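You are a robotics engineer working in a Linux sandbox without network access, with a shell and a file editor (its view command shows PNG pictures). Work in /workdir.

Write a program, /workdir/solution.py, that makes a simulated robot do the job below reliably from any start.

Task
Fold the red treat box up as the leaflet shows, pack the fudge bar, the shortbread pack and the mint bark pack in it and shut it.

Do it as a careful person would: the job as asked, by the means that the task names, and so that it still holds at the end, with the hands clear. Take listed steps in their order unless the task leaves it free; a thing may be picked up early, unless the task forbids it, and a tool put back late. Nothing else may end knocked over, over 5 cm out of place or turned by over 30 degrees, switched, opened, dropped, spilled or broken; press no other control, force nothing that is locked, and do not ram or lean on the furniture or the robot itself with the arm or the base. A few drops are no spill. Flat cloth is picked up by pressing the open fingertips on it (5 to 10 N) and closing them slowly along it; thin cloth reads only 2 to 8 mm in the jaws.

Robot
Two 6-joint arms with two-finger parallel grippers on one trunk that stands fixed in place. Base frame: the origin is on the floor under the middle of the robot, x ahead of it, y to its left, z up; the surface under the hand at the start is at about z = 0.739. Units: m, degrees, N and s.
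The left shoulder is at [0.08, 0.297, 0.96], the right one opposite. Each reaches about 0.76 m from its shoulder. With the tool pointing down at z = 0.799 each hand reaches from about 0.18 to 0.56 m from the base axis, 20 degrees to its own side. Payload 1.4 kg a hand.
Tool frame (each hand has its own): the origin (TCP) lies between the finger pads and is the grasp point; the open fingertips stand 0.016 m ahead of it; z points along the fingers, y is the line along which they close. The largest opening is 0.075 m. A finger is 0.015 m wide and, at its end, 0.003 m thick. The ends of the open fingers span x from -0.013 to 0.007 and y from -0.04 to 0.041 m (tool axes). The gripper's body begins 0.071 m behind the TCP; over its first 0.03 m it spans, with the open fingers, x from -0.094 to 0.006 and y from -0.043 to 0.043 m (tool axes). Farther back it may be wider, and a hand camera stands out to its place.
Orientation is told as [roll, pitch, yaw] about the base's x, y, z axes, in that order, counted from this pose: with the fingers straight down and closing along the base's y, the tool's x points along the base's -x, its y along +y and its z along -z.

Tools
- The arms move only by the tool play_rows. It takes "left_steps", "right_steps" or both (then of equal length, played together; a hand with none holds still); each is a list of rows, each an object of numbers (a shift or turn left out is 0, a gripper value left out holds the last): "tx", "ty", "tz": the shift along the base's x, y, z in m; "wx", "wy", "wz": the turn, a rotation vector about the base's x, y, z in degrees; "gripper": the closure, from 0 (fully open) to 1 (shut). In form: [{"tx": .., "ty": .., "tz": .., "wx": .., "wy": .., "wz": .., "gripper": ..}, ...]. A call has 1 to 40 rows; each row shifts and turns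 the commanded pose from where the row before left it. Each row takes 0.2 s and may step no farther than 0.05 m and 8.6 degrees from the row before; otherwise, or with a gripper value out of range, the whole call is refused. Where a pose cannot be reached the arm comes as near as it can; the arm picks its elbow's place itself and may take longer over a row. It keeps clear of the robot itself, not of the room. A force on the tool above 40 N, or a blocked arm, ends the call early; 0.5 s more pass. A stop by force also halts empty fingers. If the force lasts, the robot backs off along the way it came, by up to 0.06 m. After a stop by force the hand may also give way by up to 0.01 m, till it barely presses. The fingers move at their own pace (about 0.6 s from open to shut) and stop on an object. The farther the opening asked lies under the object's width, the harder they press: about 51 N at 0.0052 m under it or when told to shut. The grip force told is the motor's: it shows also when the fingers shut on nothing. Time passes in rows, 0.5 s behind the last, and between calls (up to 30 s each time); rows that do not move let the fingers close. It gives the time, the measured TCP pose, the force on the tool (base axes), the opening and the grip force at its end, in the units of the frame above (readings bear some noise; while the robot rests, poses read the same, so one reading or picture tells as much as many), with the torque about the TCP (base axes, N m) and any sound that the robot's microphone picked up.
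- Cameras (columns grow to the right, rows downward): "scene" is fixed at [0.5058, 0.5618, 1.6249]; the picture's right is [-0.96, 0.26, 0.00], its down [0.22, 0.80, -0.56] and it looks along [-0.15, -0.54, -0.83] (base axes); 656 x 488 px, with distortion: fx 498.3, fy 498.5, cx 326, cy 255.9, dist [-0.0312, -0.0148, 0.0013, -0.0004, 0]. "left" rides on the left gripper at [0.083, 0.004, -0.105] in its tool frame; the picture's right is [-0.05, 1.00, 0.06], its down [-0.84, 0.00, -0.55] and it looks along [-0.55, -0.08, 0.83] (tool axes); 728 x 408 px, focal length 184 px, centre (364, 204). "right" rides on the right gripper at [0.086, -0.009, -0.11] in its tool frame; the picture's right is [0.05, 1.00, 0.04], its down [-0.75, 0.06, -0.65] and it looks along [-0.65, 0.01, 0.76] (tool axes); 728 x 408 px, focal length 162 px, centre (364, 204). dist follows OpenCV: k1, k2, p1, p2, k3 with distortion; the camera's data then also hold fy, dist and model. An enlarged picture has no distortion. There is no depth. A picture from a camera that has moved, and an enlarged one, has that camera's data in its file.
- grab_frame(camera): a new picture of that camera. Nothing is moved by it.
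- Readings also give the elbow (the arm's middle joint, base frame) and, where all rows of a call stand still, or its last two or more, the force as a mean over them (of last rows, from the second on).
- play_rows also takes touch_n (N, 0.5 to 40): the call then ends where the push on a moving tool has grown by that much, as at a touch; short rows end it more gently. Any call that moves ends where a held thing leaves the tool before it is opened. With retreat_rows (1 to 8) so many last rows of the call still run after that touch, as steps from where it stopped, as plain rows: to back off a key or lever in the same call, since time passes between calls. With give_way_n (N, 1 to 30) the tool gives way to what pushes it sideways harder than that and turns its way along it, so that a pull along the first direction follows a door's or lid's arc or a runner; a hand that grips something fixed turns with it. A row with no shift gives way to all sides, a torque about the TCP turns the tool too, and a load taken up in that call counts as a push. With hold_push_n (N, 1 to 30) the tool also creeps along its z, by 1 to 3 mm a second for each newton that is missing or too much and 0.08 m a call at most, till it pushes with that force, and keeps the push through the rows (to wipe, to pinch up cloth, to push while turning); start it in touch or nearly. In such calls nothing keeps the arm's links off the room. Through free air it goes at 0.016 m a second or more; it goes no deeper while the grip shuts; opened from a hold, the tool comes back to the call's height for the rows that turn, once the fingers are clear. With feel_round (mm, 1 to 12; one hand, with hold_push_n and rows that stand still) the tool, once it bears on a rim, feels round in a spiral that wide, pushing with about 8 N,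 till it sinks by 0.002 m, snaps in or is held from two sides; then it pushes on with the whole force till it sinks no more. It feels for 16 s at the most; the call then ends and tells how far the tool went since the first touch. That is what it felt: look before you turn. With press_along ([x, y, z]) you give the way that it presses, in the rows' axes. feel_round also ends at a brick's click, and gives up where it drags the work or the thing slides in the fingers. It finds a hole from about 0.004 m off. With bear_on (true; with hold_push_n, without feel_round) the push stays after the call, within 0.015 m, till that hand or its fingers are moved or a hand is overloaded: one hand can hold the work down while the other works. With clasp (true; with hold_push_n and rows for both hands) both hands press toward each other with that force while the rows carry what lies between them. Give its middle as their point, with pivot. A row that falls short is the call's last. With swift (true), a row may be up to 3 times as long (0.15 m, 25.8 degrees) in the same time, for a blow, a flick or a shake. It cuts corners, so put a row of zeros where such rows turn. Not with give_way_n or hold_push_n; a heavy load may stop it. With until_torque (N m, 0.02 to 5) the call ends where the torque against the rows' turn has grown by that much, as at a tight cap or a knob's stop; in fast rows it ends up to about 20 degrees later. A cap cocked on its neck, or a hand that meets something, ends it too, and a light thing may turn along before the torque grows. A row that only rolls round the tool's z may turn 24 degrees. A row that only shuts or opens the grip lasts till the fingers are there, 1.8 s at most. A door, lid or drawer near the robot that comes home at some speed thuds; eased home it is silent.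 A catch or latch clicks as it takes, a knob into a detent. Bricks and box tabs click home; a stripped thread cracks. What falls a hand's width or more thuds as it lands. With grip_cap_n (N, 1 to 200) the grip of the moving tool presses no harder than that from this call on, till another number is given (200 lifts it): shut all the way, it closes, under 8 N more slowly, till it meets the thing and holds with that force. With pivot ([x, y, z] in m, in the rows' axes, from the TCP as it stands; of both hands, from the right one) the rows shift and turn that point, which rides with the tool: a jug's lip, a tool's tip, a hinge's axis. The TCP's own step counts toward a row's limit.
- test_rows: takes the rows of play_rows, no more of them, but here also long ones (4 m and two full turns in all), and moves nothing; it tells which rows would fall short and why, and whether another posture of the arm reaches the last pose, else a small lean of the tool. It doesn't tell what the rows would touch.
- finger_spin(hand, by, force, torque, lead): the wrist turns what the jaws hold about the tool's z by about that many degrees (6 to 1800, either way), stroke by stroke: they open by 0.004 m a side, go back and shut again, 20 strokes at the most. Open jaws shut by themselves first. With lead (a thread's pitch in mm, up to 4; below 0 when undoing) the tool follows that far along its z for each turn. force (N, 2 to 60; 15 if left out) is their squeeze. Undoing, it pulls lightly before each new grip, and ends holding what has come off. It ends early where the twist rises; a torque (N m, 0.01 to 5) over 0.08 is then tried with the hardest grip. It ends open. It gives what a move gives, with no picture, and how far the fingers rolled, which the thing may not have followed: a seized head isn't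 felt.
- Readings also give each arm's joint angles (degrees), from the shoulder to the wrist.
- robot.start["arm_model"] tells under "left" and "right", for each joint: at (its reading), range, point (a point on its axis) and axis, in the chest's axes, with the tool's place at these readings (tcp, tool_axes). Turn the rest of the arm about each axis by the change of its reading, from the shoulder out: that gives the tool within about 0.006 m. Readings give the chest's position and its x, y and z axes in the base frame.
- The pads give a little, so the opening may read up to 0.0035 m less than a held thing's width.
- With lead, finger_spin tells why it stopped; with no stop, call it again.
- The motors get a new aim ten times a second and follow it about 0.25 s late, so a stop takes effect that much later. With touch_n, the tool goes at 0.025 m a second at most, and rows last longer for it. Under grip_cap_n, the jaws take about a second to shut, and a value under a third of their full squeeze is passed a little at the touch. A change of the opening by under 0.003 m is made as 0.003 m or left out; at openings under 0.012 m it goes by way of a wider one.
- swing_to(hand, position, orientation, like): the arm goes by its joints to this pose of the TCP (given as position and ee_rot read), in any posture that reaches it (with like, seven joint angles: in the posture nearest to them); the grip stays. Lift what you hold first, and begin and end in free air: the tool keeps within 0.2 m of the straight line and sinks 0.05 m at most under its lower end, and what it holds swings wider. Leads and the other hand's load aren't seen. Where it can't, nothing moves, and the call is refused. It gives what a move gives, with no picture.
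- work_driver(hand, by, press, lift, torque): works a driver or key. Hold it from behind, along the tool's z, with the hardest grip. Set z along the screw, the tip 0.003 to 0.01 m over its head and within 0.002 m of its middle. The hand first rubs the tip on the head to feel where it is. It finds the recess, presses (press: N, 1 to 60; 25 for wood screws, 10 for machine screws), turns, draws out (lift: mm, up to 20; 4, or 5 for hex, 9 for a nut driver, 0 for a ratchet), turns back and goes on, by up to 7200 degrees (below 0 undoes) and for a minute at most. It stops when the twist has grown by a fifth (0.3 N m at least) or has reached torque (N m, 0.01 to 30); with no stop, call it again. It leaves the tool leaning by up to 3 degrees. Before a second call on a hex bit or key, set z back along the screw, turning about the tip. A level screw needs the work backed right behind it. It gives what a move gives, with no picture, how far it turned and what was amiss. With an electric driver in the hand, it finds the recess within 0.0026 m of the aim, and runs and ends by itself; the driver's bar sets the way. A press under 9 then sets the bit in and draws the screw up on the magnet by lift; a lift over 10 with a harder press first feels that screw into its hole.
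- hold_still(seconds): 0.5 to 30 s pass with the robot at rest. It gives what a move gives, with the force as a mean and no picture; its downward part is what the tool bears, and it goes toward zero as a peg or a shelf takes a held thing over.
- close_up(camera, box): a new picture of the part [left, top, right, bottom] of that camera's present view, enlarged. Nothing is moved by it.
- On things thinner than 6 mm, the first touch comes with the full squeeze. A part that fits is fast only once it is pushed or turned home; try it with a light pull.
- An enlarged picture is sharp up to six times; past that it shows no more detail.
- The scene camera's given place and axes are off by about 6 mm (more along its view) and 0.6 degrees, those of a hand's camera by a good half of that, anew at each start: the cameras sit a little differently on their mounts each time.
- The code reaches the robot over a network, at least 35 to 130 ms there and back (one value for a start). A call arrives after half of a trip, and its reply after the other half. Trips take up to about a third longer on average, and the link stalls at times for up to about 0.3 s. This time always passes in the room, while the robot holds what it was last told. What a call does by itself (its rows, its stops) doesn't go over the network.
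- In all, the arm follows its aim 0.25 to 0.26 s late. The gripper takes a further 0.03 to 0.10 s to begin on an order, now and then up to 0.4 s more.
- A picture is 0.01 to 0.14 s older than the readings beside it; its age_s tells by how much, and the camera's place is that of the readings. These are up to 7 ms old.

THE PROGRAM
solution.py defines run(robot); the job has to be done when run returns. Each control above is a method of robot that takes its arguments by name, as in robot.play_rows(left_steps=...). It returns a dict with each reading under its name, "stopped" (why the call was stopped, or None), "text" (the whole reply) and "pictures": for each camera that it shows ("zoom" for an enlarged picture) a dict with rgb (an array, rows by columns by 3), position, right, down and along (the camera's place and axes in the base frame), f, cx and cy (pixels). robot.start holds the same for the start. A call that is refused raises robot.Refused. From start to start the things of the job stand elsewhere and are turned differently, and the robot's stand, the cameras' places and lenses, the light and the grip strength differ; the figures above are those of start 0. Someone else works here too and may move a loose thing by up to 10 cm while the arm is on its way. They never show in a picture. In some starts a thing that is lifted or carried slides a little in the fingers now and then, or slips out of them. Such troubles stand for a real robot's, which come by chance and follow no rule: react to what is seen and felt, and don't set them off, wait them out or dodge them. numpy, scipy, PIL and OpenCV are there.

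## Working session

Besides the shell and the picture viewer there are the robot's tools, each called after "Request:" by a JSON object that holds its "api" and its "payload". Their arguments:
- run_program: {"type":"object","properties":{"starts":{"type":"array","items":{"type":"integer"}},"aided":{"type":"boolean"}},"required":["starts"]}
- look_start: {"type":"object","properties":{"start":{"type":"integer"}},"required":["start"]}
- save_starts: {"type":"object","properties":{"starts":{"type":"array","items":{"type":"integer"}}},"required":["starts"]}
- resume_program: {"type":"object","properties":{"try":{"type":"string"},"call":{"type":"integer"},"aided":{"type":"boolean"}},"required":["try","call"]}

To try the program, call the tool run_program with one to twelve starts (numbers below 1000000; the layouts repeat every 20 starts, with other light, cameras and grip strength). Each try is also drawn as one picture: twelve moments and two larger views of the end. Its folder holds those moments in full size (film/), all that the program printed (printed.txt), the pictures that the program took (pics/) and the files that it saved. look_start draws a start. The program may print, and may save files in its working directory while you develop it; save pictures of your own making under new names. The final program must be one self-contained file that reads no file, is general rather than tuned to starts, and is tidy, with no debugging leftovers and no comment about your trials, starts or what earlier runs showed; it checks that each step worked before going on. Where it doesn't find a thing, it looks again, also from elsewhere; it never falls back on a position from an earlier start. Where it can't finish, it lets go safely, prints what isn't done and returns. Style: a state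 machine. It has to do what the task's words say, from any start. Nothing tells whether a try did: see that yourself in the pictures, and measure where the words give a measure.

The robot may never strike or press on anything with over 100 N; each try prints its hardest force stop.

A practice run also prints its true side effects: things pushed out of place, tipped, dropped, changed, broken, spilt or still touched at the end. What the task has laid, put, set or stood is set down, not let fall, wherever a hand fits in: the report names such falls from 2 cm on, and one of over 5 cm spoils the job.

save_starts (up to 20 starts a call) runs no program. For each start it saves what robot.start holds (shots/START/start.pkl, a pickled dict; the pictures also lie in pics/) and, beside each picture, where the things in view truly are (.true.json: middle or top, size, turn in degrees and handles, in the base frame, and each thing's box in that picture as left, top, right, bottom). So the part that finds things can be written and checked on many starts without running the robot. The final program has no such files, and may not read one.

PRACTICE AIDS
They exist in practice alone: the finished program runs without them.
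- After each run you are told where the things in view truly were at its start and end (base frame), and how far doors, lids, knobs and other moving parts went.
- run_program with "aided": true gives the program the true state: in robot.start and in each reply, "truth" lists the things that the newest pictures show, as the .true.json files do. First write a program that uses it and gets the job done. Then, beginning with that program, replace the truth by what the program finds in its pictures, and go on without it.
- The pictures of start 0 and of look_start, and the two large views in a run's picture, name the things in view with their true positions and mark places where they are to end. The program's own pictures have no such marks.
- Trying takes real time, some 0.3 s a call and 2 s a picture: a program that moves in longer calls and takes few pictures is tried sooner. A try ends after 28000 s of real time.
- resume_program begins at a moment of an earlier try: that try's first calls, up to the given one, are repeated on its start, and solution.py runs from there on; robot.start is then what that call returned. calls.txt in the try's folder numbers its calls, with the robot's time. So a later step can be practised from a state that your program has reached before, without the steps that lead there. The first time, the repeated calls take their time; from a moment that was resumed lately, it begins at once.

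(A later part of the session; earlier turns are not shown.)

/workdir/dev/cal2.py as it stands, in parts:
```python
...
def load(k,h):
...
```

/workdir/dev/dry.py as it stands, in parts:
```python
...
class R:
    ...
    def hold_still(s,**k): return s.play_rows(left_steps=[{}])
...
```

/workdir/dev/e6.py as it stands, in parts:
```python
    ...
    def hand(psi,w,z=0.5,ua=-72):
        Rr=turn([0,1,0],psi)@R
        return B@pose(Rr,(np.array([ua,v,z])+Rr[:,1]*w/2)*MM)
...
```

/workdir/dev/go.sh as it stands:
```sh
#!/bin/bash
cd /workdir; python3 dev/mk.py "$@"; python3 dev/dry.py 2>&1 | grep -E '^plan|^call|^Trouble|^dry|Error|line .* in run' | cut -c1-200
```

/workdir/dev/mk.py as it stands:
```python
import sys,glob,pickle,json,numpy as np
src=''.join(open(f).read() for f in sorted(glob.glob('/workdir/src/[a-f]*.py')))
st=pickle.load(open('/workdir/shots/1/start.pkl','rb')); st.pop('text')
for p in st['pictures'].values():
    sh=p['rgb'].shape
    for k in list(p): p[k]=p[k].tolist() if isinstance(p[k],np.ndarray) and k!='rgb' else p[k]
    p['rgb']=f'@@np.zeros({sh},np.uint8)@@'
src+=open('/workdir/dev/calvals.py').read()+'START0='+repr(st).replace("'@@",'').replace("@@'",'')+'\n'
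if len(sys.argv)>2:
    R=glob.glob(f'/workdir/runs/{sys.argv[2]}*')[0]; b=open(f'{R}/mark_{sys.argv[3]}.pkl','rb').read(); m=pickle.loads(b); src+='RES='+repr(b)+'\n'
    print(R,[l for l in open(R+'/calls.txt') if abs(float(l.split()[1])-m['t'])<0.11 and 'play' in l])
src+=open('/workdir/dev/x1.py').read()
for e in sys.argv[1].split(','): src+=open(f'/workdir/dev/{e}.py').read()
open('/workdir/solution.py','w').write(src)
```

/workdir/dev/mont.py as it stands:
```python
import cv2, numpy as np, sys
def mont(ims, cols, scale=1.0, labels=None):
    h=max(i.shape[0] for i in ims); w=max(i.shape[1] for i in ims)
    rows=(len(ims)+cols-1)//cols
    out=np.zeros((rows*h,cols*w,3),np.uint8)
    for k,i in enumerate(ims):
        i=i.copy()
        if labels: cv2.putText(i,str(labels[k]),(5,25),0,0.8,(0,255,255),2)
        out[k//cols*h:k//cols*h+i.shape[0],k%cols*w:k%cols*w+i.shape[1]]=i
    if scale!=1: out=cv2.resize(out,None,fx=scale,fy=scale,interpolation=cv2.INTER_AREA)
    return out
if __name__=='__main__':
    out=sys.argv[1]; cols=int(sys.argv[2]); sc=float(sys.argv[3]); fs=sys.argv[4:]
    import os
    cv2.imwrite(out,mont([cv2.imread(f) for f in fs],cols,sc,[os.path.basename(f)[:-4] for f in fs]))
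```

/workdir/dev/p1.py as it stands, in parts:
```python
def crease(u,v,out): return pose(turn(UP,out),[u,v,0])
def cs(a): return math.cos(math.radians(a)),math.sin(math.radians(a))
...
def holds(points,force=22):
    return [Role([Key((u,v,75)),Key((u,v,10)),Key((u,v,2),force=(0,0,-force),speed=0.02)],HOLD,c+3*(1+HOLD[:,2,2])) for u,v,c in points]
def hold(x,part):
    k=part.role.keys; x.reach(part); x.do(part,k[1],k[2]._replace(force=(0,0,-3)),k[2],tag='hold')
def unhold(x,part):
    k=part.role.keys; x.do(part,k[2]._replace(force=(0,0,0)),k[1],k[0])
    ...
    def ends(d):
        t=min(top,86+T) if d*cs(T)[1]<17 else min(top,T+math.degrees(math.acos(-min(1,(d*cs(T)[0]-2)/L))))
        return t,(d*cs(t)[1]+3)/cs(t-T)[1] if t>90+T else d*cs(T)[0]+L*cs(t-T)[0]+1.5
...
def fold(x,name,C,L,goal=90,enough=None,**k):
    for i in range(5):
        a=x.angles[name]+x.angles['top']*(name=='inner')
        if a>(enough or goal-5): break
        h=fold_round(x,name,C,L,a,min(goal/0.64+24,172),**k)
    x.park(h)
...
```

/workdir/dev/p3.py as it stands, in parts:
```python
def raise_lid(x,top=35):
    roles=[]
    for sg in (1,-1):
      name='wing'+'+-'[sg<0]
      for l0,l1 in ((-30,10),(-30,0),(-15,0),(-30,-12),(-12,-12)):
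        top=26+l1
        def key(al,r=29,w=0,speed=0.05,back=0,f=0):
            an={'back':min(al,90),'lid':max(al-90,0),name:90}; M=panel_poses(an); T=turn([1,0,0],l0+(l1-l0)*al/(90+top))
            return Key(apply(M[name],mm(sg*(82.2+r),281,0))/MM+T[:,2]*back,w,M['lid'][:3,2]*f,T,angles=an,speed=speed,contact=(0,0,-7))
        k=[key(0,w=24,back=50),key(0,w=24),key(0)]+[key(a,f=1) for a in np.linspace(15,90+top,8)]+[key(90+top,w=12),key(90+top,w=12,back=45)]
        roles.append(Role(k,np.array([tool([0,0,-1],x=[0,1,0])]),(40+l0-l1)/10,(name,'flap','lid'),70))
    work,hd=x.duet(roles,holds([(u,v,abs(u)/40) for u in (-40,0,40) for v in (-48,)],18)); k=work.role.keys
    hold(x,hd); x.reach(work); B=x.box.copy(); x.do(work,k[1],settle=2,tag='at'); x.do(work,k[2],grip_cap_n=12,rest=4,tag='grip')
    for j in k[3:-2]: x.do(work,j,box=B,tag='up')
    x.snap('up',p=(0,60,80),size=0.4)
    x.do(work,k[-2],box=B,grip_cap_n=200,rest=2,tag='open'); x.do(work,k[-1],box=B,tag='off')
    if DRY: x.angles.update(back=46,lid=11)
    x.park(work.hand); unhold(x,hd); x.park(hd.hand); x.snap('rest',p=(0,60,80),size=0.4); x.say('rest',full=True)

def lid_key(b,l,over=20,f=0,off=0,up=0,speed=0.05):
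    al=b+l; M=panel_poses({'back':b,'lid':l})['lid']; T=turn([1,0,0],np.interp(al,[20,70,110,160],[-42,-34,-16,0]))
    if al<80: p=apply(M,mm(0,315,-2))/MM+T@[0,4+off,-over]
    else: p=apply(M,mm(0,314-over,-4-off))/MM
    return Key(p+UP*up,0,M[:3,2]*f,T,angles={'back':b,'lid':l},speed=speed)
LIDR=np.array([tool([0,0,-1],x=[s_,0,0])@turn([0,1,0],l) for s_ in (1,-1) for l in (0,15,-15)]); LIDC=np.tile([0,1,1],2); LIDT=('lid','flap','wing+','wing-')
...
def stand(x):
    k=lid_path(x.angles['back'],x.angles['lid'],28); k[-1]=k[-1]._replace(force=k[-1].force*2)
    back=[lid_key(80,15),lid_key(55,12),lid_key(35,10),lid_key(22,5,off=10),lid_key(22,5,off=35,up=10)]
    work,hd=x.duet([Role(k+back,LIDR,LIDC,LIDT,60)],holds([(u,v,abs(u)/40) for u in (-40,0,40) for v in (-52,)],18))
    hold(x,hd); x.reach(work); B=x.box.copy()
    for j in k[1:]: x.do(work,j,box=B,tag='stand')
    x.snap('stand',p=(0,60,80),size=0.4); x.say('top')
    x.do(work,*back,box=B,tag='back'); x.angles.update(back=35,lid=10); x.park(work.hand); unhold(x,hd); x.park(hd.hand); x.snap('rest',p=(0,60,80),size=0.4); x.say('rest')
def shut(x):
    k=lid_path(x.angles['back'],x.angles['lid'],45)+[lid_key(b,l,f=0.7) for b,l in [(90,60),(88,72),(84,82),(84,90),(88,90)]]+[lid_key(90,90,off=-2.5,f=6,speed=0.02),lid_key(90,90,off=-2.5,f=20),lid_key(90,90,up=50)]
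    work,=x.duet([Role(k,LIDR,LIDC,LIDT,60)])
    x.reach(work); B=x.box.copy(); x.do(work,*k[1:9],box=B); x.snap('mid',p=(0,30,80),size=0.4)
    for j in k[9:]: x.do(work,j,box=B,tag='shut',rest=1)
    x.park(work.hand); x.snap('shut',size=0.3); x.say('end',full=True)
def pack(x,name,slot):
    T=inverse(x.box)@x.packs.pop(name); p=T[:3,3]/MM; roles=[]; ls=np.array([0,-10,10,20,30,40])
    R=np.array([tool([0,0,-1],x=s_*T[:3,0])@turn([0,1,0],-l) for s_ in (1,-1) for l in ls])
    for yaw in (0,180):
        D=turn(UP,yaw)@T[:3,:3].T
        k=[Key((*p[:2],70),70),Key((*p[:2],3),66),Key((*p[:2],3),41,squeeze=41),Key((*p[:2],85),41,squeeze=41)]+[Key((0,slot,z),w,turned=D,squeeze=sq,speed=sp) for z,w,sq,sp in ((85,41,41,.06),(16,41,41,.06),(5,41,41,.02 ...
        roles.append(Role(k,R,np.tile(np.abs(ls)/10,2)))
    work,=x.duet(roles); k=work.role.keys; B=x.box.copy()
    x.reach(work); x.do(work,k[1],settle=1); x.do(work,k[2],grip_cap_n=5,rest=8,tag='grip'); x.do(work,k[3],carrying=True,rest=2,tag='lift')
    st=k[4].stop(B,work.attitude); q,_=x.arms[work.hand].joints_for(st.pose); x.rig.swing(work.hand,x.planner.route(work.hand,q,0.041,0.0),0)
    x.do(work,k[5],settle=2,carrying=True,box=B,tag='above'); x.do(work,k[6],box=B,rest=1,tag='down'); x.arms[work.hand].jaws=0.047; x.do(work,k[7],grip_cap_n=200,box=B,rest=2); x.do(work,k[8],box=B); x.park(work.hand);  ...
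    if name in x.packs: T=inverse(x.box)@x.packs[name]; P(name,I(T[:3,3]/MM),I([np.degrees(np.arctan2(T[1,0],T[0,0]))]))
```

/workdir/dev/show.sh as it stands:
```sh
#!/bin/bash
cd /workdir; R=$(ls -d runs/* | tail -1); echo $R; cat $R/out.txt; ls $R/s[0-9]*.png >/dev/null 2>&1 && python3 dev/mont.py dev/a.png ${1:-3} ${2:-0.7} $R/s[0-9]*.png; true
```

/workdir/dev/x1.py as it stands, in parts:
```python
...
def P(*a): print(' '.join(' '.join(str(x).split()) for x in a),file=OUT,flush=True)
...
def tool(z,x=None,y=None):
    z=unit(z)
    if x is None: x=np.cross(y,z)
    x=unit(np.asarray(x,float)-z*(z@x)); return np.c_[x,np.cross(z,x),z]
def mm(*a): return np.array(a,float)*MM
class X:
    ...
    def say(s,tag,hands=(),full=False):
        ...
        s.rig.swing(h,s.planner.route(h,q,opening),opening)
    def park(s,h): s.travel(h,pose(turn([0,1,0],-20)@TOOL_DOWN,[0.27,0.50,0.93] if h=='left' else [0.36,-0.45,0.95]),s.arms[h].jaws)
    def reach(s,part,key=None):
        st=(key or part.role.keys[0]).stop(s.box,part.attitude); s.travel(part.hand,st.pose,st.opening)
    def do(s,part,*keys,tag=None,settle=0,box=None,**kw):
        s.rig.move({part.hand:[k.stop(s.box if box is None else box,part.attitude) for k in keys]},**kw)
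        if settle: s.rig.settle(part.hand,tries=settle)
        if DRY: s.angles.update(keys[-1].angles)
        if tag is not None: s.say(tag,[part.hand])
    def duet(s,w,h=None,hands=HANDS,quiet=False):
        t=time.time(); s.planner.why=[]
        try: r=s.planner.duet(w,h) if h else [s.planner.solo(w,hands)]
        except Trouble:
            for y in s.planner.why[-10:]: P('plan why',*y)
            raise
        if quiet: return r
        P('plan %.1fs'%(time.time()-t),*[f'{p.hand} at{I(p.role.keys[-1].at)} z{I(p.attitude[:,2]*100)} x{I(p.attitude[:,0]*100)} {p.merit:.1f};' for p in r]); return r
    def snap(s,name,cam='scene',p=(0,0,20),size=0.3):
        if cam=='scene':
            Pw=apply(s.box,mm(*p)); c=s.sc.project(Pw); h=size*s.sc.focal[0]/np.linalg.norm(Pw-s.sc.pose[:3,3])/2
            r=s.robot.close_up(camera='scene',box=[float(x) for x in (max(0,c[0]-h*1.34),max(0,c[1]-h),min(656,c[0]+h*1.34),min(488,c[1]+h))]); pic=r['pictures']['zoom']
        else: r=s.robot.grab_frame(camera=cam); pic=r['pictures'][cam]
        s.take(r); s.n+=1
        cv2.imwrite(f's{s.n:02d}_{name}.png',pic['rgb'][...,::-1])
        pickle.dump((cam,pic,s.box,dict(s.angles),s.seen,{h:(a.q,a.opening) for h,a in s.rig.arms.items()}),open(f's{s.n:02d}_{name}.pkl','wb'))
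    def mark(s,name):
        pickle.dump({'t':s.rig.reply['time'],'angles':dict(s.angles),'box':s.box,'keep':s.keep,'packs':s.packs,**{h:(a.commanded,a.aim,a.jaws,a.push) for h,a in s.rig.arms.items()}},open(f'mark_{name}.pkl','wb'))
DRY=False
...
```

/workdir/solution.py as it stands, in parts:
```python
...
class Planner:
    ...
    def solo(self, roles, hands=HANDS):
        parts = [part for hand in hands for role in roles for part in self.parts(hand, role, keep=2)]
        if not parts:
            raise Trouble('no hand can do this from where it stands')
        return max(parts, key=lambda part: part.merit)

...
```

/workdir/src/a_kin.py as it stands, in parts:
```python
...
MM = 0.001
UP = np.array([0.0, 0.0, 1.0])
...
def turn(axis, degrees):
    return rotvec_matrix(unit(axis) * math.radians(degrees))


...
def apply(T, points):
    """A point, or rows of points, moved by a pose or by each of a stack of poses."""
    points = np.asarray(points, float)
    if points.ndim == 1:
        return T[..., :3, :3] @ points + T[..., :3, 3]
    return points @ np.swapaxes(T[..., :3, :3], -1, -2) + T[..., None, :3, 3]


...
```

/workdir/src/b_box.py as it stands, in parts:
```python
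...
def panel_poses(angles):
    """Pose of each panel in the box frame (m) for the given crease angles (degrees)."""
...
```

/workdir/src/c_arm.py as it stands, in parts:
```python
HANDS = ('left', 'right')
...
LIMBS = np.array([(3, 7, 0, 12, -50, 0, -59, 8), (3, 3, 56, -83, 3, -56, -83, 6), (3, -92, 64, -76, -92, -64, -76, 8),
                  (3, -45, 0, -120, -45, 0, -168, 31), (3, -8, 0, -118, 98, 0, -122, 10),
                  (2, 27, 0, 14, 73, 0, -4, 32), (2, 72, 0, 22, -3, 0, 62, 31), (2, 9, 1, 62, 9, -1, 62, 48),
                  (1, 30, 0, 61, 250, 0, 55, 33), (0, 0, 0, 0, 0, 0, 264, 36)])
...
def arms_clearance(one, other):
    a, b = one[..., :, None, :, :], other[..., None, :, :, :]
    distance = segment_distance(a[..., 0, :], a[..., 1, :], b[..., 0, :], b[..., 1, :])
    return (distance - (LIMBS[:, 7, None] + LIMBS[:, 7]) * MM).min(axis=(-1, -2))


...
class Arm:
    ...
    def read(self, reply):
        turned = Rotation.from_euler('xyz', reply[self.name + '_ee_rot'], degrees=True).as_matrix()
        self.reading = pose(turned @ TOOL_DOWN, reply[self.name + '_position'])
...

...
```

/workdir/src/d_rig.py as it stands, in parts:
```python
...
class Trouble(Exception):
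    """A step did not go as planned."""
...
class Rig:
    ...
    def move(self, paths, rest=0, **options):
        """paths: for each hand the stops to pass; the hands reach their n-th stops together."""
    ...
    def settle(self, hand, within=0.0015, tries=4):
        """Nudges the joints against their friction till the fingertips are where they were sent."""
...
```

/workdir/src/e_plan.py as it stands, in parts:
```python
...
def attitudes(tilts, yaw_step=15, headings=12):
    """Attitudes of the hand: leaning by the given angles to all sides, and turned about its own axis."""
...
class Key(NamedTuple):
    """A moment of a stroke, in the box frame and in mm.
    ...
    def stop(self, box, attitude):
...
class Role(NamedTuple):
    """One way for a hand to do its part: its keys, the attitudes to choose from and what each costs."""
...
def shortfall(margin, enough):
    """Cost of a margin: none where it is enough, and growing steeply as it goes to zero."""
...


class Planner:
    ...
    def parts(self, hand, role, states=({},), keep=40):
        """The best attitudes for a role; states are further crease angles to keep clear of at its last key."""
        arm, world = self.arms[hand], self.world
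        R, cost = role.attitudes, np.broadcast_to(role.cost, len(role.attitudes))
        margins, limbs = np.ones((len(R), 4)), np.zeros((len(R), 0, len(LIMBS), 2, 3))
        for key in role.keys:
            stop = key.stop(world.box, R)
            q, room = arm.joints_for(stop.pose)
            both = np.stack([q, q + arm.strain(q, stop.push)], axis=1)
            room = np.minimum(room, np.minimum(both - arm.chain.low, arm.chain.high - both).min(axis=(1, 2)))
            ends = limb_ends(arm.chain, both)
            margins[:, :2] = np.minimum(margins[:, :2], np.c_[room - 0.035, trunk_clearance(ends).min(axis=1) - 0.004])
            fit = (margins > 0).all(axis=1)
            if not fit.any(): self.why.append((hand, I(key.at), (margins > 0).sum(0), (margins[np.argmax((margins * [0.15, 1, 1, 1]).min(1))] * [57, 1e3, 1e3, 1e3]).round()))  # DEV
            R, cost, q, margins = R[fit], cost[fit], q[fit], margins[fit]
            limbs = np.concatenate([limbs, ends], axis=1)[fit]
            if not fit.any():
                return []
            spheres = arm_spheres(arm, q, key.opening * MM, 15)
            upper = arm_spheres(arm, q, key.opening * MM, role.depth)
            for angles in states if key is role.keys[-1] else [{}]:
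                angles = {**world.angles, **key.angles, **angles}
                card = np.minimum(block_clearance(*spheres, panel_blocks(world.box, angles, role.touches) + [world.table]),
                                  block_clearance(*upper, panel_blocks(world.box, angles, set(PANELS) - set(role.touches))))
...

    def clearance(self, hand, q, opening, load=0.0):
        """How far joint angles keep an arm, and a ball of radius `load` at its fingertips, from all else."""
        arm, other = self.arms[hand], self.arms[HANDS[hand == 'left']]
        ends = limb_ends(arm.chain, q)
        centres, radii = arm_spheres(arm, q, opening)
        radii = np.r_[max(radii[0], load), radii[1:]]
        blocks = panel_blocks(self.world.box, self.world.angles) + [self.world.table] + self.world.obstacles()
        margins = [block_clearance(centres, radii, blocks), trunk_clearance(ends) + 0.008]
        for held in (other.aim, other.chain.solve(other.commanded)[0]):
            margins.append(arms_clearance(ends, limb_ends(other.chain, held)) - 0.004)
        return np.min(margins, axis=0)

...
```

View /workdir/dev/a.png

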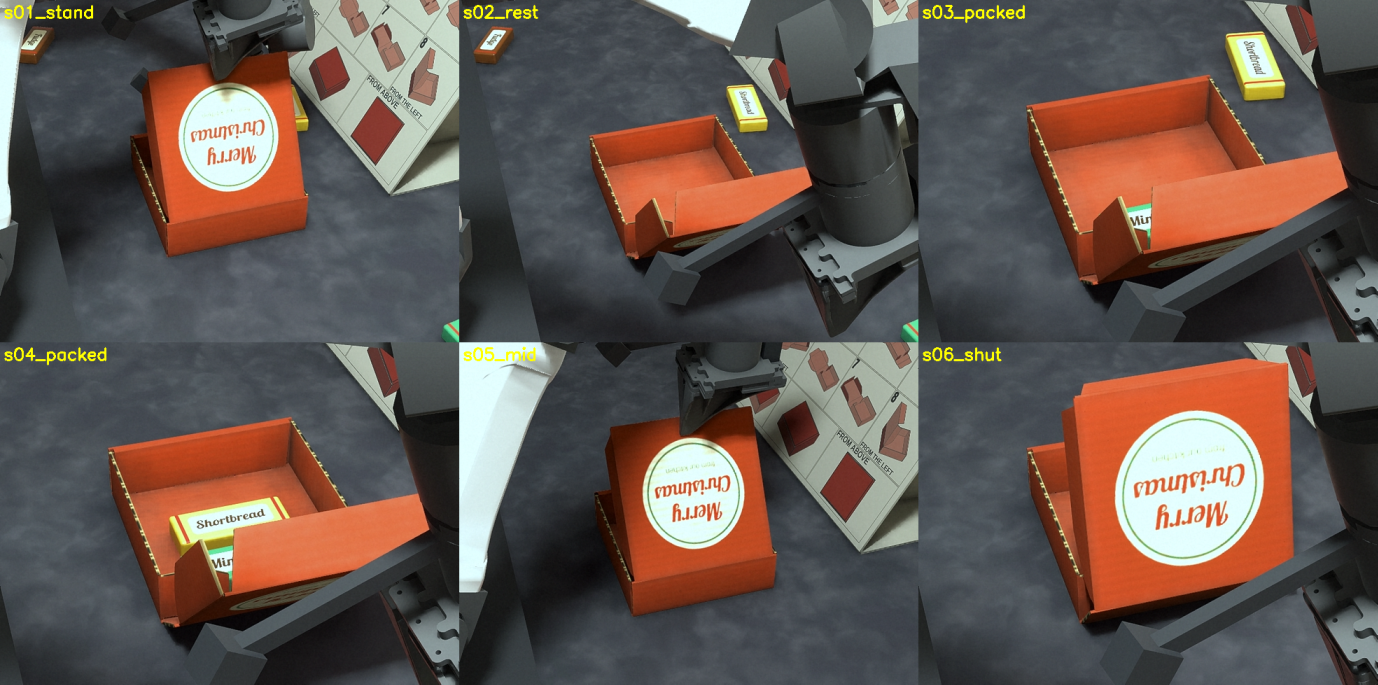

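```bash
cd /workdir
python3 - <<'EOF'
s=open('src/e_plan.py').read()
old=s[s.index("    def duet("):s.index("    def clearance(")]
new='''    def duet(self, works, helps, together=False):
        """A part for each hand. The helper waits at its last key, unless both pass their keys together."""
        best, pair = -np.inf, None
        states = [{} if together else key.angles for key in works[0].keys]
        states = [s for i, s in enumerate(states) if s not in states[:i]]
        for worker, helper in (HANDS, HANDS[::-1]):
            working = [part for role in works for part in self.parts(worker, role)]
            helping = [part for role in helps if working for part in self.parts(helper, role, states)]
            self.why.append((worker, len(working), len(helping)))  # DEV
            if not helping:
                continue
            merits = np.array([part.merit for part in helping])
            others = np.array([part.limbs if together else part.limbs[-1:] for part in helping])
            for work in sorted(working, key=lambda part: -part.merit):
                hopeful = np.flatnonzero(work.merit + merits > best)
                if not len(hopeful):
                    break
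                apart = np.ones(len(hopeful))
                for n in reversed(range(len(work.limbs))):
                    apart = np.minimum(apart, arms_clearance(others[hopeful, n * together], work.limbs[n]).min(axis=1))
                    hopeful, apart = hopeful[apart > 0.012], apart[apart > 0.012]
                merit = work.merit + merits[hopeful] - shortfall(apart - 0.012, 0.03)
                if len(merit) and merit.max() > best:
                    best, pair = merit.max(), (work, helping[hopeful[merit.argmax()]])
        if pair is None:
            raise Trouble('the hands cannot both reach their places')
        return pair

'''
s=s.replace(old,new)
s=s.replace("np.zeros((len(R), 0, len(LIMBS), 2, 3))","np.zeros((len(R), 0, 2, len(LIMBS), 2, 3))").replace("np.concatenate([limbs, ends], axis=1)[fit]","np.concatenate([limbs, ends[:, None]], axis=1)[fit]")
open('src/e_plan.py','w').write(s)
s=open('dev/p3.py').read()
s='''
def lift(x):
    roles=[]
    for sg in (1,-1):
        name='wing'+'+-'[sg<0]; W=min(75,22+2*41*abs(cs(x.angles[name])[0]))
        def key(al,w=0,back=0,f=0):
            an={'back':al,'lid':0,name:90}; M=panel_poses(an); T=turn([1,0,0],-30+al*0.3)
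            return Key(apply(M[name],mm(sg*(82.2+29),270,0))/MM+T[:,2]*back,w,M['lid'][:3,2]*f,T,angles=an,contact=(0,0,-7))
        k=[key(0,W,50),key(0,W),key(0)]+[key(a,f=1.5) for a in np.linspace(15,80,5)]+[key(50),key(25),key(25,W),key(25,W,50)]
        roles.append(Role(k,np.array([tool([0,0,-1],x=[0,1,0])]),0,(name,'flap','lid'),70))
    work,hd=x.duet(roles,FLOOR); k=work.role.keys
    hold(x,hd); x.reach(work); B=x.box.copy(); x.do(work,k[1],settle=2); x.do(work,k[2],grip_cap_n=14,rest=4,tag='grip')
    x.do(work,*k[3:8],box=B,tag='up'); x.do(work,*k[8:10],box=B)
    x.do(work,*k[10:],box=B,grip_cap_n=200,tag='off')
    x.park(work.hand); unhold(x,hd); x.park(hd.hand)
FLOOR=holds([(u,-52,abs(u)/40) for u in (-40,0,40)],18)
'''+s[s.index('def lid_key'):]+'''
CLASP=attitudes((0,15,25,35,45,55),20)
def clasp(x):
    b0,l0=x.angles['back'],x.angles['lid']; D=96-min(x.angles['wing+'],x.angles['wing-']); roles=[]
    for sg in (1,-1):
        name='wing'+'+-'[sg<0]; a0=x.angles[name]
        def key(b,l,d,r=27,off=0,up=0,f=0,speed=0.05):
            an={'back':b,'lid':l,'wing+':x.angles['wing+']+d,'wing-':x.angles['wing-']+d}; M=panel_poses(an)
            return Key(apply(M[name],mm(sg*(82.2+r),268,-5-off))/MM+UP*up,0,M[name][:3,2]*(d*0.085*(off==0))+M['lid'][:3,2]*f,angles=an,speed=speed)
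        k=[key(b0,l0,0,off=35),key(b0,l0,0,off=8),key(b0,l0,D/2,speed=0.03),key(b0,l0,D,speed=0.03)]+[key(b,l,D,f=f) for b,l,f in ((65,l0+8,0.5),(90,30,1),(90,42,1),(90,54,1),(90,66,1))]+[key(90,66,D,off=22,up=5),key(90,66,D,off=40,up=40)]
        roles.append(Role(k,CLASP,3*(1+CLASP[:,2,2]),(name,),30))
    parts=x.duet(roles[:1],roles[1:],together=True); B=x.box.copy()
    for p in parts: x.reach(p)
    for i in range(1,len(k)):
        x.rig.move({p.hand:[p.role.keys[i].stop(B,p.attitude)] for p in parts},rest=1); x.say('clasp',HANDS)
        if i==1:
            for h in HANDS: x.rig.settle(h,tries=2)
        if i in (3,6,8): x.snap('clasp',p=(0,60,80),size=0.4)
    if DRY: x.angles.update(k[-1].angles)
    for h in HANDS: x.park(h)
    x.snap('rest',p=(0,30,60),size=0.35); x.say('rest')
def press(x,lean=78):
    b0,l0=x.angles['back'],x.angles['lid']
    k=[lid_key(b0,l0,up=40),lid_key(b0,l0,up=8)]+[lid_key(b,al-b,f=2) for b,al in [(b0,b0+l0+2),(lean,163),(lean,170),(85,175),(90,178)]]+[lid_key(90,90,off=-2.5,f=6,speed=0.02),lid_key(90,90,off=-2.5,f=14),lid_key(90,90,up=50)]
    work,=x.duet([Role(k,LIDR,LIDC,LIDT,60)])
    x.reach(work); B=x.box.copy()
    for j in k[1:]: x.do(work,j,box=B,tag='press',rest=1)
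    x.park(work.hand); x.rig.reply=x.robot.hold_still(seconds=20); x.snap('shut',size=0.3); x.say('end',full=True)
'''
open('dev/p3.py','w').write(s)
s=open('dev/x1.py').read()
s=s.replace("quiet=False):","quiet=False,together=False):").replace("s.planner.duet(w,h)","s.planner.duet(w,h,together)").replace("[0.36,-0.45,0.95]","[0.27,-0.55,0.93]")
open('dev/x1.py','w').write(s)
EOF
cat > dev/e17.py <<'EOF'

def main(x):
    fold(x,'wing+',crease(82.2,240,0),40.6,goal=54,enough=42)
    fold(x,'wing-',crease(-82.2,240,180),40.6,goal=54,enough=42)
    x.mark('wings')
    fold(x,'flap',crease(0,313.8,90),40.2,goal=88,enough=82)
    x.mark('lid'); lift(x); stand(x); x.mark('stand')
    for n,v in (('mint bark pack',54),('shortbread pack',3)): pack(x,n,v)
    x.mark('packed'); clasp(x); x.mark('tucked'); press(x); x.mark('shut')
EOF
sed -i "s/for j in k\[1:\]: x.do(work,j,box=B,tag='stand')/x.do(work,*k[1:],box=B,tag='stand')/; s/x.snap('stand',p=(0,60,80),size=0.4); //; s/ x.snap('packed');//; s/ x.snap('rest',p=(0,60,80),size=0.4);//" dev/p3.py
dev/go.sh p1,p2,p3,e17 064 back
```

```text
/workdir/runs/064_start1 ['244 530.4 s play_rows\n']
call 5 room 28.3 deg arms 473 trunk 2
plan 0.0s right at(54 240 2) z(0 0 -100) x(0 100 0) -0.0;
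plan 0.0s right at(-54 240 2) z(0 0 -100) x(0 100 0) -0.0;
plan 0.0s right at(0 285 2) z(0 0 -100) x(100 0 0) -0.0;
plan 0.5s right at(-82 260 148) z(0 0 -100) x(0 100 0) -0.7; left at(0 -52 2) z(-26 0 -97) x(-25 -97 7) -0.1;
plan 0.5s right at(0 310 65) z(-26 0 -97) x(97 0 -26) -1.0; left at(-40 -52 2) z(-13 22 -97) x(95 -24 -18) -9.6;
plan 0.1s right at(0 54 85) z(-34 -5 -94) x(93 14 -34) -2.9;
plan 0.1s left at(0 3 85) z(0 0 -100) x(-18 -98 0) -1.4;
plan why left (84 -14 125) [1 1 0 1] [ 37. 11. -6. 279.]
plan why left 0 0
plan why right (84 -14 125) [4 4 0 4] [ 6. 11. -2. 285.]
plan why right 0 0
  File "/workdir/solution.py", line 808, in run
Trouble: the hands cannot both reach their places
```

```bash
cd /workdir && cat > dev/scan.py <<'EOF'
"offline: feasibility of a step over box poses. usage: scan.py 'call' 'angles dict' xs ys yaws"
import sys,os,pickle,numpy as np
os.makedirs('/tmp/dry',exist_ok=True); os.chdir('/tmp/dry'); G={'__name__':'__main__'}; src=open('/workdir/solution.py').read()
exec(compile(src,'/workdir/solution.py','exec'),G); G.pop('RES',None)
class R: start=pickle.load(open('/workdir/shots/1/start.pkl','rb'))
class Done(Exception): pass
x=G['X'](R); x.obstacles=lambda:[]
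for a in x.arms.values(): a.errors=a.ERROR_MEAN.copy()
def duet(w,h=None,hands=G['HANDS'],quiet=False,together=False):
    raise Done(x.planner.duet(w,h,together) if h else [x.planner.solo(w,hands)])
x.duet=duet; G['x']=x
for yaw in eval(sys.argv[5]):
  for y in eval(sys.argv[4]):
    o=[]
    for X in eval(sys.argv[3]):
        x.angles.clear(); x.angles.update(eval(sys.argv[2],{'TRAY':{k:90 for k in G['PANELS'] if k[:4] not in('wing','flap','lid') and k!='back'}})); x.box=G['pose'](G['turn'](G['UP'],yaw),[X,y,0.74])
        try: eval(sys.argv[1],G)
        except Done as d: o.append('%5.1f '%sum(p.merit for p in d.args[0])+''.join(p.hand[0]+(G['I'](p.attitude[:,2]*10)+G['I'](p.attitude[:,0]*10))*(len(sys.argv)>6) for p in d.args[0]))
        except G['Trouble']: o.append('   -    ')
    print('yaw',yaw,'y',y,*o,sep='\t',flush=True)
EOF
time python3 dev/scan.py 'clasp(x)' "{**TRAY,'back':40,'lid':9,'wing+':55,'wing-':55,'flap':97}" "(0.36,0.39,0.42,0.45)" "(0,0.05,0.1)" "(180,150,210,90,270)"
```

```text
yaw	180	y	0	   -    	   -    	   -    	   -    
yaw	180	y	0.05	   -    	   -    	   -    	   -    
yaw	180	y	0.1	   -    	   -    	   -    	   -    
yaw	150	y	0	   -    	   -    	   -    	   -    
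yaw	150	y	0.05	   -    	   -    	   -    	   -    
yaw	150	y	0.1	   -    	   -    	   -    	   -    
yaw	210	y	0	   -    	   -    	   -    	   -    
yaw	210	y	0.05	   -    	   -    	   -    	   -    
yaw	210	y	0.1	   -    	   -    	   -    	   -    
yaw	90	y	0	   -    	   -    	 -4.7 lr	 -1.7 lr
yaw	90	y	0.05	   -    	   -    	 -7.5 lr	 -1.7 lr
yaw	90	y	0.1	   -    	   -    	 -8.5 lr	 -5.1 lr
yaw	270	y	0	 -1.8 rl	 -1.8 rl	 -1.8 rl	 -2.6 rl
yaw	270	y	0.05	 -1.7 rl	 -1.7 rl	 -1.7 rl	 -2.2 rl
yaw	270	y	0.1	 -1.7 rl	 -1.7 rl	 -1.7 rl	 -2.6 rl
real	0m12.459s
user	0m12.236s
sys	0m0.093s
```

```bash
cd /workdir && cat > dev/e18.py <<'EOF'

def main(x):
    def path(b0,l0): return [lid_key(b0,l0,off=25,up=10),lid_key(b0,l0,off=8),lid_key(70,l0+5),lid_key(88,65),lid_key(88,72),lid_key(86,82),lid_key(88,90),lid_key(90,90,off=-2.5,f=6,speed=0.02)]
    k=path(52,53); work,=x.duet([Role(k,LIDR,LIDC,LIDT,60)]); x.reach(work)
    for wait in (0,0,0,0,10,0):
        x.do(work,*k[1:],rest=1,tag='down')
        for i in range(wait): x.robot.hold_still(seconds=30)
        x.do(work,*k[-2::-1],rest=3); x.say('up'); P(wait,x.angles['back'],x.angles['lid'])
EOF
dev/go.sh p1,p2,p3,e18 066 shut
```

```text
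/workdir/runs/066_start1 ['481 1033.8 s play_rows\n']
dry ok
plan 0.0s right at(0 -62 51) z(0 0 -100) x(100 0 0) -0.0;
```

Request:
{"api": "resume_program", "payload": {"try": "066_start1", "call": 481, "aided": true}}

```text
start 1: the program ran to its end; ended at 1045 s after 5 calls; force stops 0; side effects: treat box lid is still touched; picture: runs/067_start1/film.png
truly, at the start (base frame, m): red treat box middle [0.365, 0.037, 0.74], turned -179.0 degrees; fudge bar middle [0.206, 0.441, 0.749], turned -117.0 degrees; red treat box inside top [0.365, 0.035, 0.742], turned -179.0 degrees; shortbread pack middle [0.525, 0.138, 0.748], turned -92.0 degrees; mint bark pack middle [0.586, -0.322, 0.748], turned 9.0 degrees; red treat box wall top middle [0.363, 0.181, 0.74], turned to -0.0 degrees (shut 90.0, open 0.0); red treat box front wall middle [0.363, 0.153, 0.74], turned to -0.0 degrees (shut 90.0, open 0.0); red treat box inner wall middle [0.362, 0.208, 0.74], turned to 0.0 degrees (shut 90.0, open 0.0); red treat box right front ear middle [0.252, 0.153, 0.74], turned to -0.0 degrees (shut 90.0, open 0.0); red treat box left front ear middle [0.474, 0.156, 0.74], turned to -0.0 degrees (shut 90.0, open 0.0); red treat box right back ear middle [0.255, -0.081, 0.74], turned to 0.0 degrees (shut 90.0, open 0.0); red treat box right side middle [0.253, 0.035, 0.74], turned to 0.0 degrees (shut 90.0, open 0.0); red treat box back wall middle [0.366, -0.08, 0.74], turned to -0.0 degrees (shut 90.0, open 0.0); red treat box left side middle [0.476, 0.038, 0.74], turned to 0.0 degrees (shut 90.0, open 0.0); red treat box right lid wing middle [0.267, -0.195, 0.74], turned to 0.0 degrees (shut 90.0, open 0.0); red treat box lid middle [0.368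, -0.191, 0.74], turned to 0.0 degrees (shut 90.0, open 0.0)
truly, at the end (base frame, m): red treat box middle [0.372, 0.152, 0.74], turned -178.0 degrees; fudge bar middle [0.206, 0.441, 0.749], turned -117.0 degrees; red treat box inside top [0.372, 0.151, 0.742], turned -178.0 degrees; shortbread pack middle [0.371, 0.145, 0.751], turned 2.0 degrees; mint bark pack middle [0.367, 0.089, 0.751], turned 2.0 degrees; red treat box back wall middle [0.375, 0.046, 0.76], turned to 52.3 degrees (shut 90.0, open 0.0); red treat box left back ear middle [0.433, 0.064, 0.765], turned to 86.9 degrees (shut 90.0, open 0.0); red treat box right back ear middle [0.315, 0.061, 0.765], turned to 87.3 degrees (shut 90.0, open 0.0); red treat box lid middle [0.374, 0.072, 0.855], turned to 66.0 degrees (shut 90.0, open 0.0); red treat box left lid wing middle [0.454, 0.093, 0.849], turned to 93.0 degrees (shut 90.0, open 0.0); red treat box right lid wing middle [0.291, 0.088, 0.849], turned to 87.9 degrees (shut 90.0, open 0.0); red treat box left side middle [0.458, 0.155, 0.765], turned to 89.4 degrees (shut 90.0, open 0.0); red treat box right side middle [0.285, 0.15, 0.765], turned to 89.4 degrees (shut 90.0, open 0.0); red treat box lid flap middle [0.372, 0.129, 0.92], turned to 96.7 degrees (shut 90.0, open 0.0); red treat box inner wall middle [0.369, 0.237, 0.765], turned to 92.1 degrees (shut 90.0, open 0.0); red treat box wall top middle [0.369, 0.241, 0.789], turned to 87.1 degrees (shut 90.0, open 0.0)
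truly, parts that move: red treat box wall top turns from 90 (shut) to 0 (open) degrees: -0 at the start, -0 to 87.1 on the way, 87.1 at the end; red treat box front wall turns from 90 (shut) to 0 (open) degrees: -0 at the start, -0 to 89.4 on the way, 89.4 at the end; red treat box inner wall turns from 90 (shut) to 0 (open) degrees: 0 at the start, 0 to 92.1 on the way, 92.1 at the end; red treat box right front ear turns from 90 (shut) to 0 (open) degrees: -0 at the start, -0 to -0 on the way, -0 at the end; red treat box left front ear turns from 90 (shut) to 0 (open) degrees: -0 at the start, -0 to -0 on the way, -0 at the end; red treat box right back ear turns from 90 (shut) to 0 (open) degrees: 0 at the start, 0 to 90 on the way, 87.3 at the end; red treat box right side turns from 90 (shut) to 0 (open) degrees: 0 at the start, 0 to 89.4 on the way, 89.4 at the end; red treat box back wall turns from 90 (shut) to 0 (open) degrees: -0 at the start, -0 to 90.5 on the way, 52.3 at the end
```

```bash
cd /workdir && dev/show.sh 3 0.7 | grep -v '^up' | cut -c1-150
```

```text
runs/067_start1
plan 0.0s right at(0 -62 51) z(0 0 -100) x(100 0 0) -0.0;
down R(0 123 37) e(2 14 -14) F(-1 2 6) box(372 152 -178) top=87 front=89? inner=92 front ear+=90? front ear-=90? back ear+=87 side+=89 back=52 side-=8
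TROUBLE the right hand cannot reach [0.37, 0.212, 0.798]
at L(93 -350 189) e(1 1 -1) F(-4 -2 1) o47.1/0N R(0 123 37) e(2 14 -14) F(-1 2 6) box(372 152 -178) top=87 front=89? inner=92 front ear+=90? front ear
```

```bash
cd /workdir
python3 - <<'EOF'
s=open('dev/p3.py').read()
s=s[:s.index('CLASP=')]
s=s[:s.index('def shut(')]+s[s.index('def pack('):]+'''
def shut(x):
    f0=x.angles['flap']; b0,l0=x.angles['back'],x.angles['lid']
    def tuck(l,a,s=26,off=0,f=0,out=0,speed=0.03):
        an={'back':90,'lid':l,'flap':a}; M=panel_poses(an)['flap']; T=turn([1,0,0],42)
        return Key(apply(M,mm(0,313.8+s,-4-off))/MM+T[:,2]*out,0,M[:3,2]*f,T,angles=an,speed=speed)
    up=[lid_key(b0,l0,off=35,up=10),lid_key(b0,l0,off=14)]+[lid_key(b,l,o,f=0.7) for b,l,o in ((b0+8,l0,22),(65,l0+3,30),(85,l0+8,40),(90,28,36),(90,42,28),(90,56,20),(90,66,40))]
    lid=[up[-1],up[-1],lid_key(90,68,50,f=1),lid_key(90,71,50,f=2),lid_key(90,74,50,f=3),lid_key(90,83,50,f=3),lid_key(90,87,50,f=4),lid_key(90,89,50,f=4)]
    flap=[tuck(66,f0,off=35,out=20),tuck(66,f0,off=10),tuck(68,f0+10,f=1),tuck(71,(f0+114)/2,f=2),tuck(74,104,24,f=3.5),tuck(83,100,16,f=3.5),tuck(83,100,16,out=15),tuck(83,100,16,out=60)]
    flap=[k._replace(angles={**k.angles,**j.angles}) for k,j in zip(flap,lid)]
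    R=np.array([tool([0,0,-1],x=[s_,0,0])@turn([0,1,0],l) for s_ in (1,-1) for l in (0,-15,-30)])
    work,tk=x.duet([Role(up+lid,LIDR,LIDC,LIDT,60)],[Role(flap[:1]*len(up)+flap,R,np.tile([0,1,2],2),('flap','lid'),50)],together=True)
    x.reach(work); B=x.box.copy(); x.do(work,*up[1:],box=B,tag='lid'); x.reach(tk); x.do(tk,flap[1],settle=2)
    for a,b in zip(lid[2:],flap[2:]):
        x.rig.move({work.hand:[a.stop(B,work.attitude)],tk.hand:[b.stop(B,tk.attitude)]},rest=1); x.say('tuck',HANDS)
        if b is flap[4]: x.snap('tuck',tk.hand)
    x.angles.update(back=90,lid=90,flap=90); x.park(tk.hand); x.snap('down',size=0.3)
    x.do(work,lid_key(90,90,45,off=-2.5,f=10,speed=0.02),rest=2,tag='press'); x.do(work,lid_key(90,90,45),lid_key(90,90,45,up=50)); x.park(work.hand)
    x.snap('shut',size=0.3); x.say('free'); x.rig.reply=x.robot.hold_still(seconds=30); x.snap('shut',size=0.3); x.say('end',full=True)
'''
s=s.replace("[20,70,110,160],[-42,-34,-16,0]","[20,70,110,160],[-42,-34,-20,-15]")
open('dev/p3.py','w').write(s)
EOF
cat > dev/e17.py <<'EOF'

def main(x):
    fold(x,'wing+',crease(82.2,240,0),40.6,goal=100,enough=88)
    fold(x,'wing-',crease(-82.2,240,180),40.6,goal=100,enough=88)
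    x.mark('wings')
    fold(x,'flap',crease(0,313.8,90),40.2,goal=56,enough=45)
    x.mark('lid'); lift(x); stand(x); x.mark('stand')
    for n,v in (('mint bark pack',54),('shortbread pack',3)): pack(x,n,v)
    x.mark('packed'); shut(x); x.mark('shut')
EOF
dev/go.sh p1,p2,p3,e17 064 back
```

```text
/workdir/runs/064_start1 ['244 530.4 s play_rows\n']
call 5 room 28.3 deg arms 473 trunk 2
plan 0.0s right at(54 240 2) z(0 0 -100) x(0 100 0) -0.0;
plan 0.0s right at(-54 240 2) z(0 0 -100) x(0 100 0) -0.0;
plan 0.0s right at(0 285 2) z(-17 0 -98) x(98 0 -17) -0.6;
plan why left (82 295 72) [0 0 1 1] [-250. -10. 1000. 1000.]
plan why left (-82 295 72) [0 1 1 1] [-327. 77. 1000. 1000.]
plan why left 0 0
plan why right (82 184 155) [1 1 0 1] [ 8. 59. -9. 188.]
plan why right (-82 184 155) [1 1 0 1] [ 7. 223. -9. 39.]
plan why right 0 0
  File "/workdir/solution.py", line 808, in run
Trouble: the hands cannot both reach their places
```

```bash
cd /workdir && python3 - <<'EOF'
s=open('dev/p3.py').read()
s=s.replace("T=turn([1,0,0],-30+al*0.3)","T=turn([1,0,0],0)").replace("np.linspace(15,80,5)]+[key(50),key(25),key(25,W),key(25,W,50)]","np.linspace(13,62,5)]+[key(40),key(18),key(18,W),key(18,W,50)]").replace("(name,'flap','lid'),70))","(name,'flap','lid'),80))")
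open('dev/p3.py','w').write(s)
EOF
dev/go.sh p1,p2,p3,e17 064 back
```

```text
/workdir/runs/064_start1 ['244 530.4 s play_rows\n']
call 5 room 28.3 deg arms 473 trunk 2
dry ok
plan 0.0s right at(54 240 2) z(0 0 -100) x(0 100 0) -0.0;
plan 0.0s right at(-54 240 2) z(0 0 -100) x(0 100 0) -0.0;
plan 0.0s right at(0 285 2) z(-17 0 -98) x(98 0 -17) -0.6;
plan 0.5s right at(82 252 133) z(0 0 -100) x(0 100 0) -0.0; left at(0 -52 2) z(0 0 -100) x(97 -26 0) -0.0;
plan 0.6s right at(0 310 65) z(0 0 -100) x(100 0 0) -0.2; left at(-40 -52 2) z(-13 22 -97) x(95 -24 -18) -9.6;
plan 0.1s right at(0 54 85) z(-34 -5 -94) x(93 14 -34) -2.9;
plan 0.1s left at(0 3 85) z(0 0 -100) x(-18 -98 0) -1.4;
plan 0.1s right at(0 -32 55) z(0 0 -100) x(100 0 0) -0.0; left at(0 -124 99) z(-26 0 -97) x(97 0 -26) -1.0;
```

Request:
{"api": "resume_program", "payload": {"try": "064_start1", "call": 244, "aided": true}}

```text
start 1: the program ran to its end; ended at 839 s after 138 calls; force stops 0; side effects: none; picture: runs/068_start1/film.png
truly, at the start (base frame, m): red treat box middle [0.365, 0.037, 0.74], turned -179.0 degrees; fudge bar middle [0.206, 0.441, 0.749], turned -117.0 degrees; red treat box inside top [0.365, 0.035, 0.742], turned -179.0 degrees; shortbread pack middle [0.525, 0.138, 0.748], turned -92.0 degrees; mint bark pack middle [0.586, -0.322, 0.748], turned 9.0 degrees; red treat box wall top middle [0.363, 0.181, 0.74], turned to -0.0 degrees (shut 90.0, open 0.0); red treat box front wall middle [0.363, 0.153, 0.74], turned to -0.0 degrees (shut 90.0, open 0.0); red treat box inner wall middle [0.362, 0.208, 0.74], turned to 0.0 degrees (shut 90.0, open 0.0); red treat box right front ear middle [0.252, 0.153, 0.74], turned to -0.0 degrees (shut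 90.0, open 0.0); red treat box left front ear middle [0.474, 0.156, 0.74], turned to -0.0 degrees (shut 90.0, open 0.0); red treat box right back ear middle [0.255, -0.081, 0.74], turned to 0.0 degrees (shut 90.0, open 0.0); red treat box right side middle [0.253, 0.035, 0.74], turned to 0.0 degrees (shut 90.0, open 0.0); red treat box back wall middle [0.366, -0.08, 0.74], turned to -0.0 degrees (shut 90.0, open 0.0); red treat box left side middle [0.476, 0.038, 0.74], turned to 0.0 degrees (shut 90.0, open 0.0); red treat box right lid wing middle [0.267, -0.195, 0.74], turned to 0.0 degrees (shut 90.0, open 0.0); red treat box lid middle [0.368, -0.191, 0.74], turned to 0.0 degrees (shut 90.0, open 0.0)
truly, at the end (base frame, m): red treat box middle [0.378, -0.016, 0.74], turned 180.0 degrees; fudge bar middle [0.206, 0.441, 0.749], turned -117.0 degrees; red treat box inside top [0.378, -0.018, 0.742], turned 180.0 degrees; shortbread pack middle [0.538, 0.138, 0.748], turned -100.0 degrees; mint bark pack middle [0.586, -0.322, 0.748], turned 9.0 degrees; red treat box lid flap middle [0.377, -0.328, 0.817], turned to 58.1 degrees (shut 90.0, open 0.0); red treat box right lid wing middle [0.295, -0.237, 0.795], turned to 89.8 degrees (shut 90.0, open 0.0); red treat box lid middle [0.377, -0.239, 0.776], turned to -1.3 degrees (shut 90.0, open 0.0); red treat box left lid wing middle [0.458, -0.237, 0.795], turned to 94.2 degrees (shut 90.0, open 0.0)
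truly, parts that move: red treat box wall top turns from 90 (shut) to 0 (open) degrees: -0 at the start, -0 to 89.4 on the way, 86.8 at the end; red treat box front wall turns from 90 (shut) to 0 (open) degrees: -0 at the start, -0 to 90.6 on the way, 89.4 at the end; red treat box inner wall turns from 90 (shut) to 0 (open) degrees: 0 at the start, 0 to 130.3 on the way, 92.3 at the end; red treat box right front ear turns from 90 (shut) to 0 (open) degrees: -0 at the start, -0 to 90.1 on the way, 89.6 at the end; red treat box left front ear turns from 90 (shut) to 0 (open) degrees: -0 at the start, -0 to 90.1 on the way, 89.6 at the end; red treat box right back ear turns from 90 (shut) to 0 (open) degrees: 0 at the start, -7.2 to 168.7 on the way, 87.2 at the end; red treat box right side turns from 90 (shut) to 0 (open) degrees: 0 at the start, 0 to 90.2 on the way, 89.1 at the end; red treat box back wall turns from 90 (shut) to 0 (open) degrees: -0 at the start, -0.1 to 16.2 on the way, 16.2 at the end
```

```bash
cd /workdir && dev/show.sh 4 0.55 | cut -c1-190 | grep -v '^plan'
```

```text
runs/068_start1
d28>28 w27 30,23 | 64/15:1 t-2 d24 b2 | 51/8:58 t39 d14 b1 box(388 -21 -179) top=88? front=89? inner=91 front ear+=90 front ear-=90? back ear+=87 side+=89 side-=89 wing+=28 back ear-=81
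d32>29 w27 34,27 | 64/6:28 t-0 d28 b0 | 39/0:100 t38 d22 b0 | 25/0:118 t39 d21 b0 | 25/0:119 t38 d21 b0 box(387 -21 -179) wing+=65
d42>38 w14 43,37 | 48/1:74 t-1 d39 b2 | 42/0:110 t37 d35 b2 | 27/0:135 t38 d34 b2 | 12/0:163 t38 d34 b2 box(386 -21 -179) wing+=86
d42>37 w14 42,36 | 38/9:92 t-0 d38 b1 | 33/0:122 t38 d34 b1 | 18/0:151 t38 d33 b1 | 12/0:162 t38 d33 b1 box(385 -20 -179) wing+=92
d28>28 w27 28,30 | 64/9:1 t-2 d25 b1 | 45/0:15 t35 d18 b-4 box(380 -20 -180) wing-=15
d29>27 w26 29,33 | 65/11:17 t-0 d26 b-1 | 51/0:70 t37 d21 b-3 box(378 -19 -180) wing-=34
d34>29 w27 32,38 | 61/10:39 t-1 d30 b-1 | 35/0:109 t35 d29 b-2 | 27/0:120 t36 d29 b-2 box(376 -19 180) wing-=64
d42>44 w13 45,45 | 49/2:80 t-2 d44 b0 | 47/0:109 t35 d45 b0 | 36/0:125 t36 d44 b0 | 24/0:147 t36 d43 b0 | 13/0:165 t35 d43 b0 box(377 -19 180) wing-=88
d42>43 w13 44,45 | 46/6:90 t-1 d44 b1 | 35/0:127 t35 d45 b1 | 24/0:150 t35 d44 b1 | 12/0:167 t35 d44 b1 box(378 -19 -180) wing-=94
d29>29 w35 29,28 | 68/13:0 t-2 d30 b2 | 52/9:60 t38 d22 b2 box(378 -17 -180) flap=29
d33>27 w33 34,34 | 61/11:32 t-0 d27 b-0 | 38/0:100 t37 d26 b-0 | 31/0:111 t37 d26 b-0 box(378 -16 -180) flap=58
hold L(6 -52 1) e(6 0 -1) F(0 1 21) box(378 -16 180)
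grip R(82 269 22) e(0 -1 0) F(-1 0 0) o2.4/18N box(378 -16 180) wing+=90
up R(83 149 158) e(1 -1 -6) F(4 6 -7) o2.9/16N box(378 -16 180) lid=2
off R(80 252 124) e(-2 -1 -1) F(1 -1 -3) o24.6/0N box(378 -16 180) lid=-1
TROUBLE the hands cannot both reach their places
at L(108 -516 189) e(0 0 -1) F(-5 -4 3) R(110 534 189) e(2 0 -1) F(3 -7 -3) o24.6/0N box(378 -16 180) top=87? front=89? inner=92? front ear+=90? front ear-=90? back ear+=87? side+=89? side-=
```

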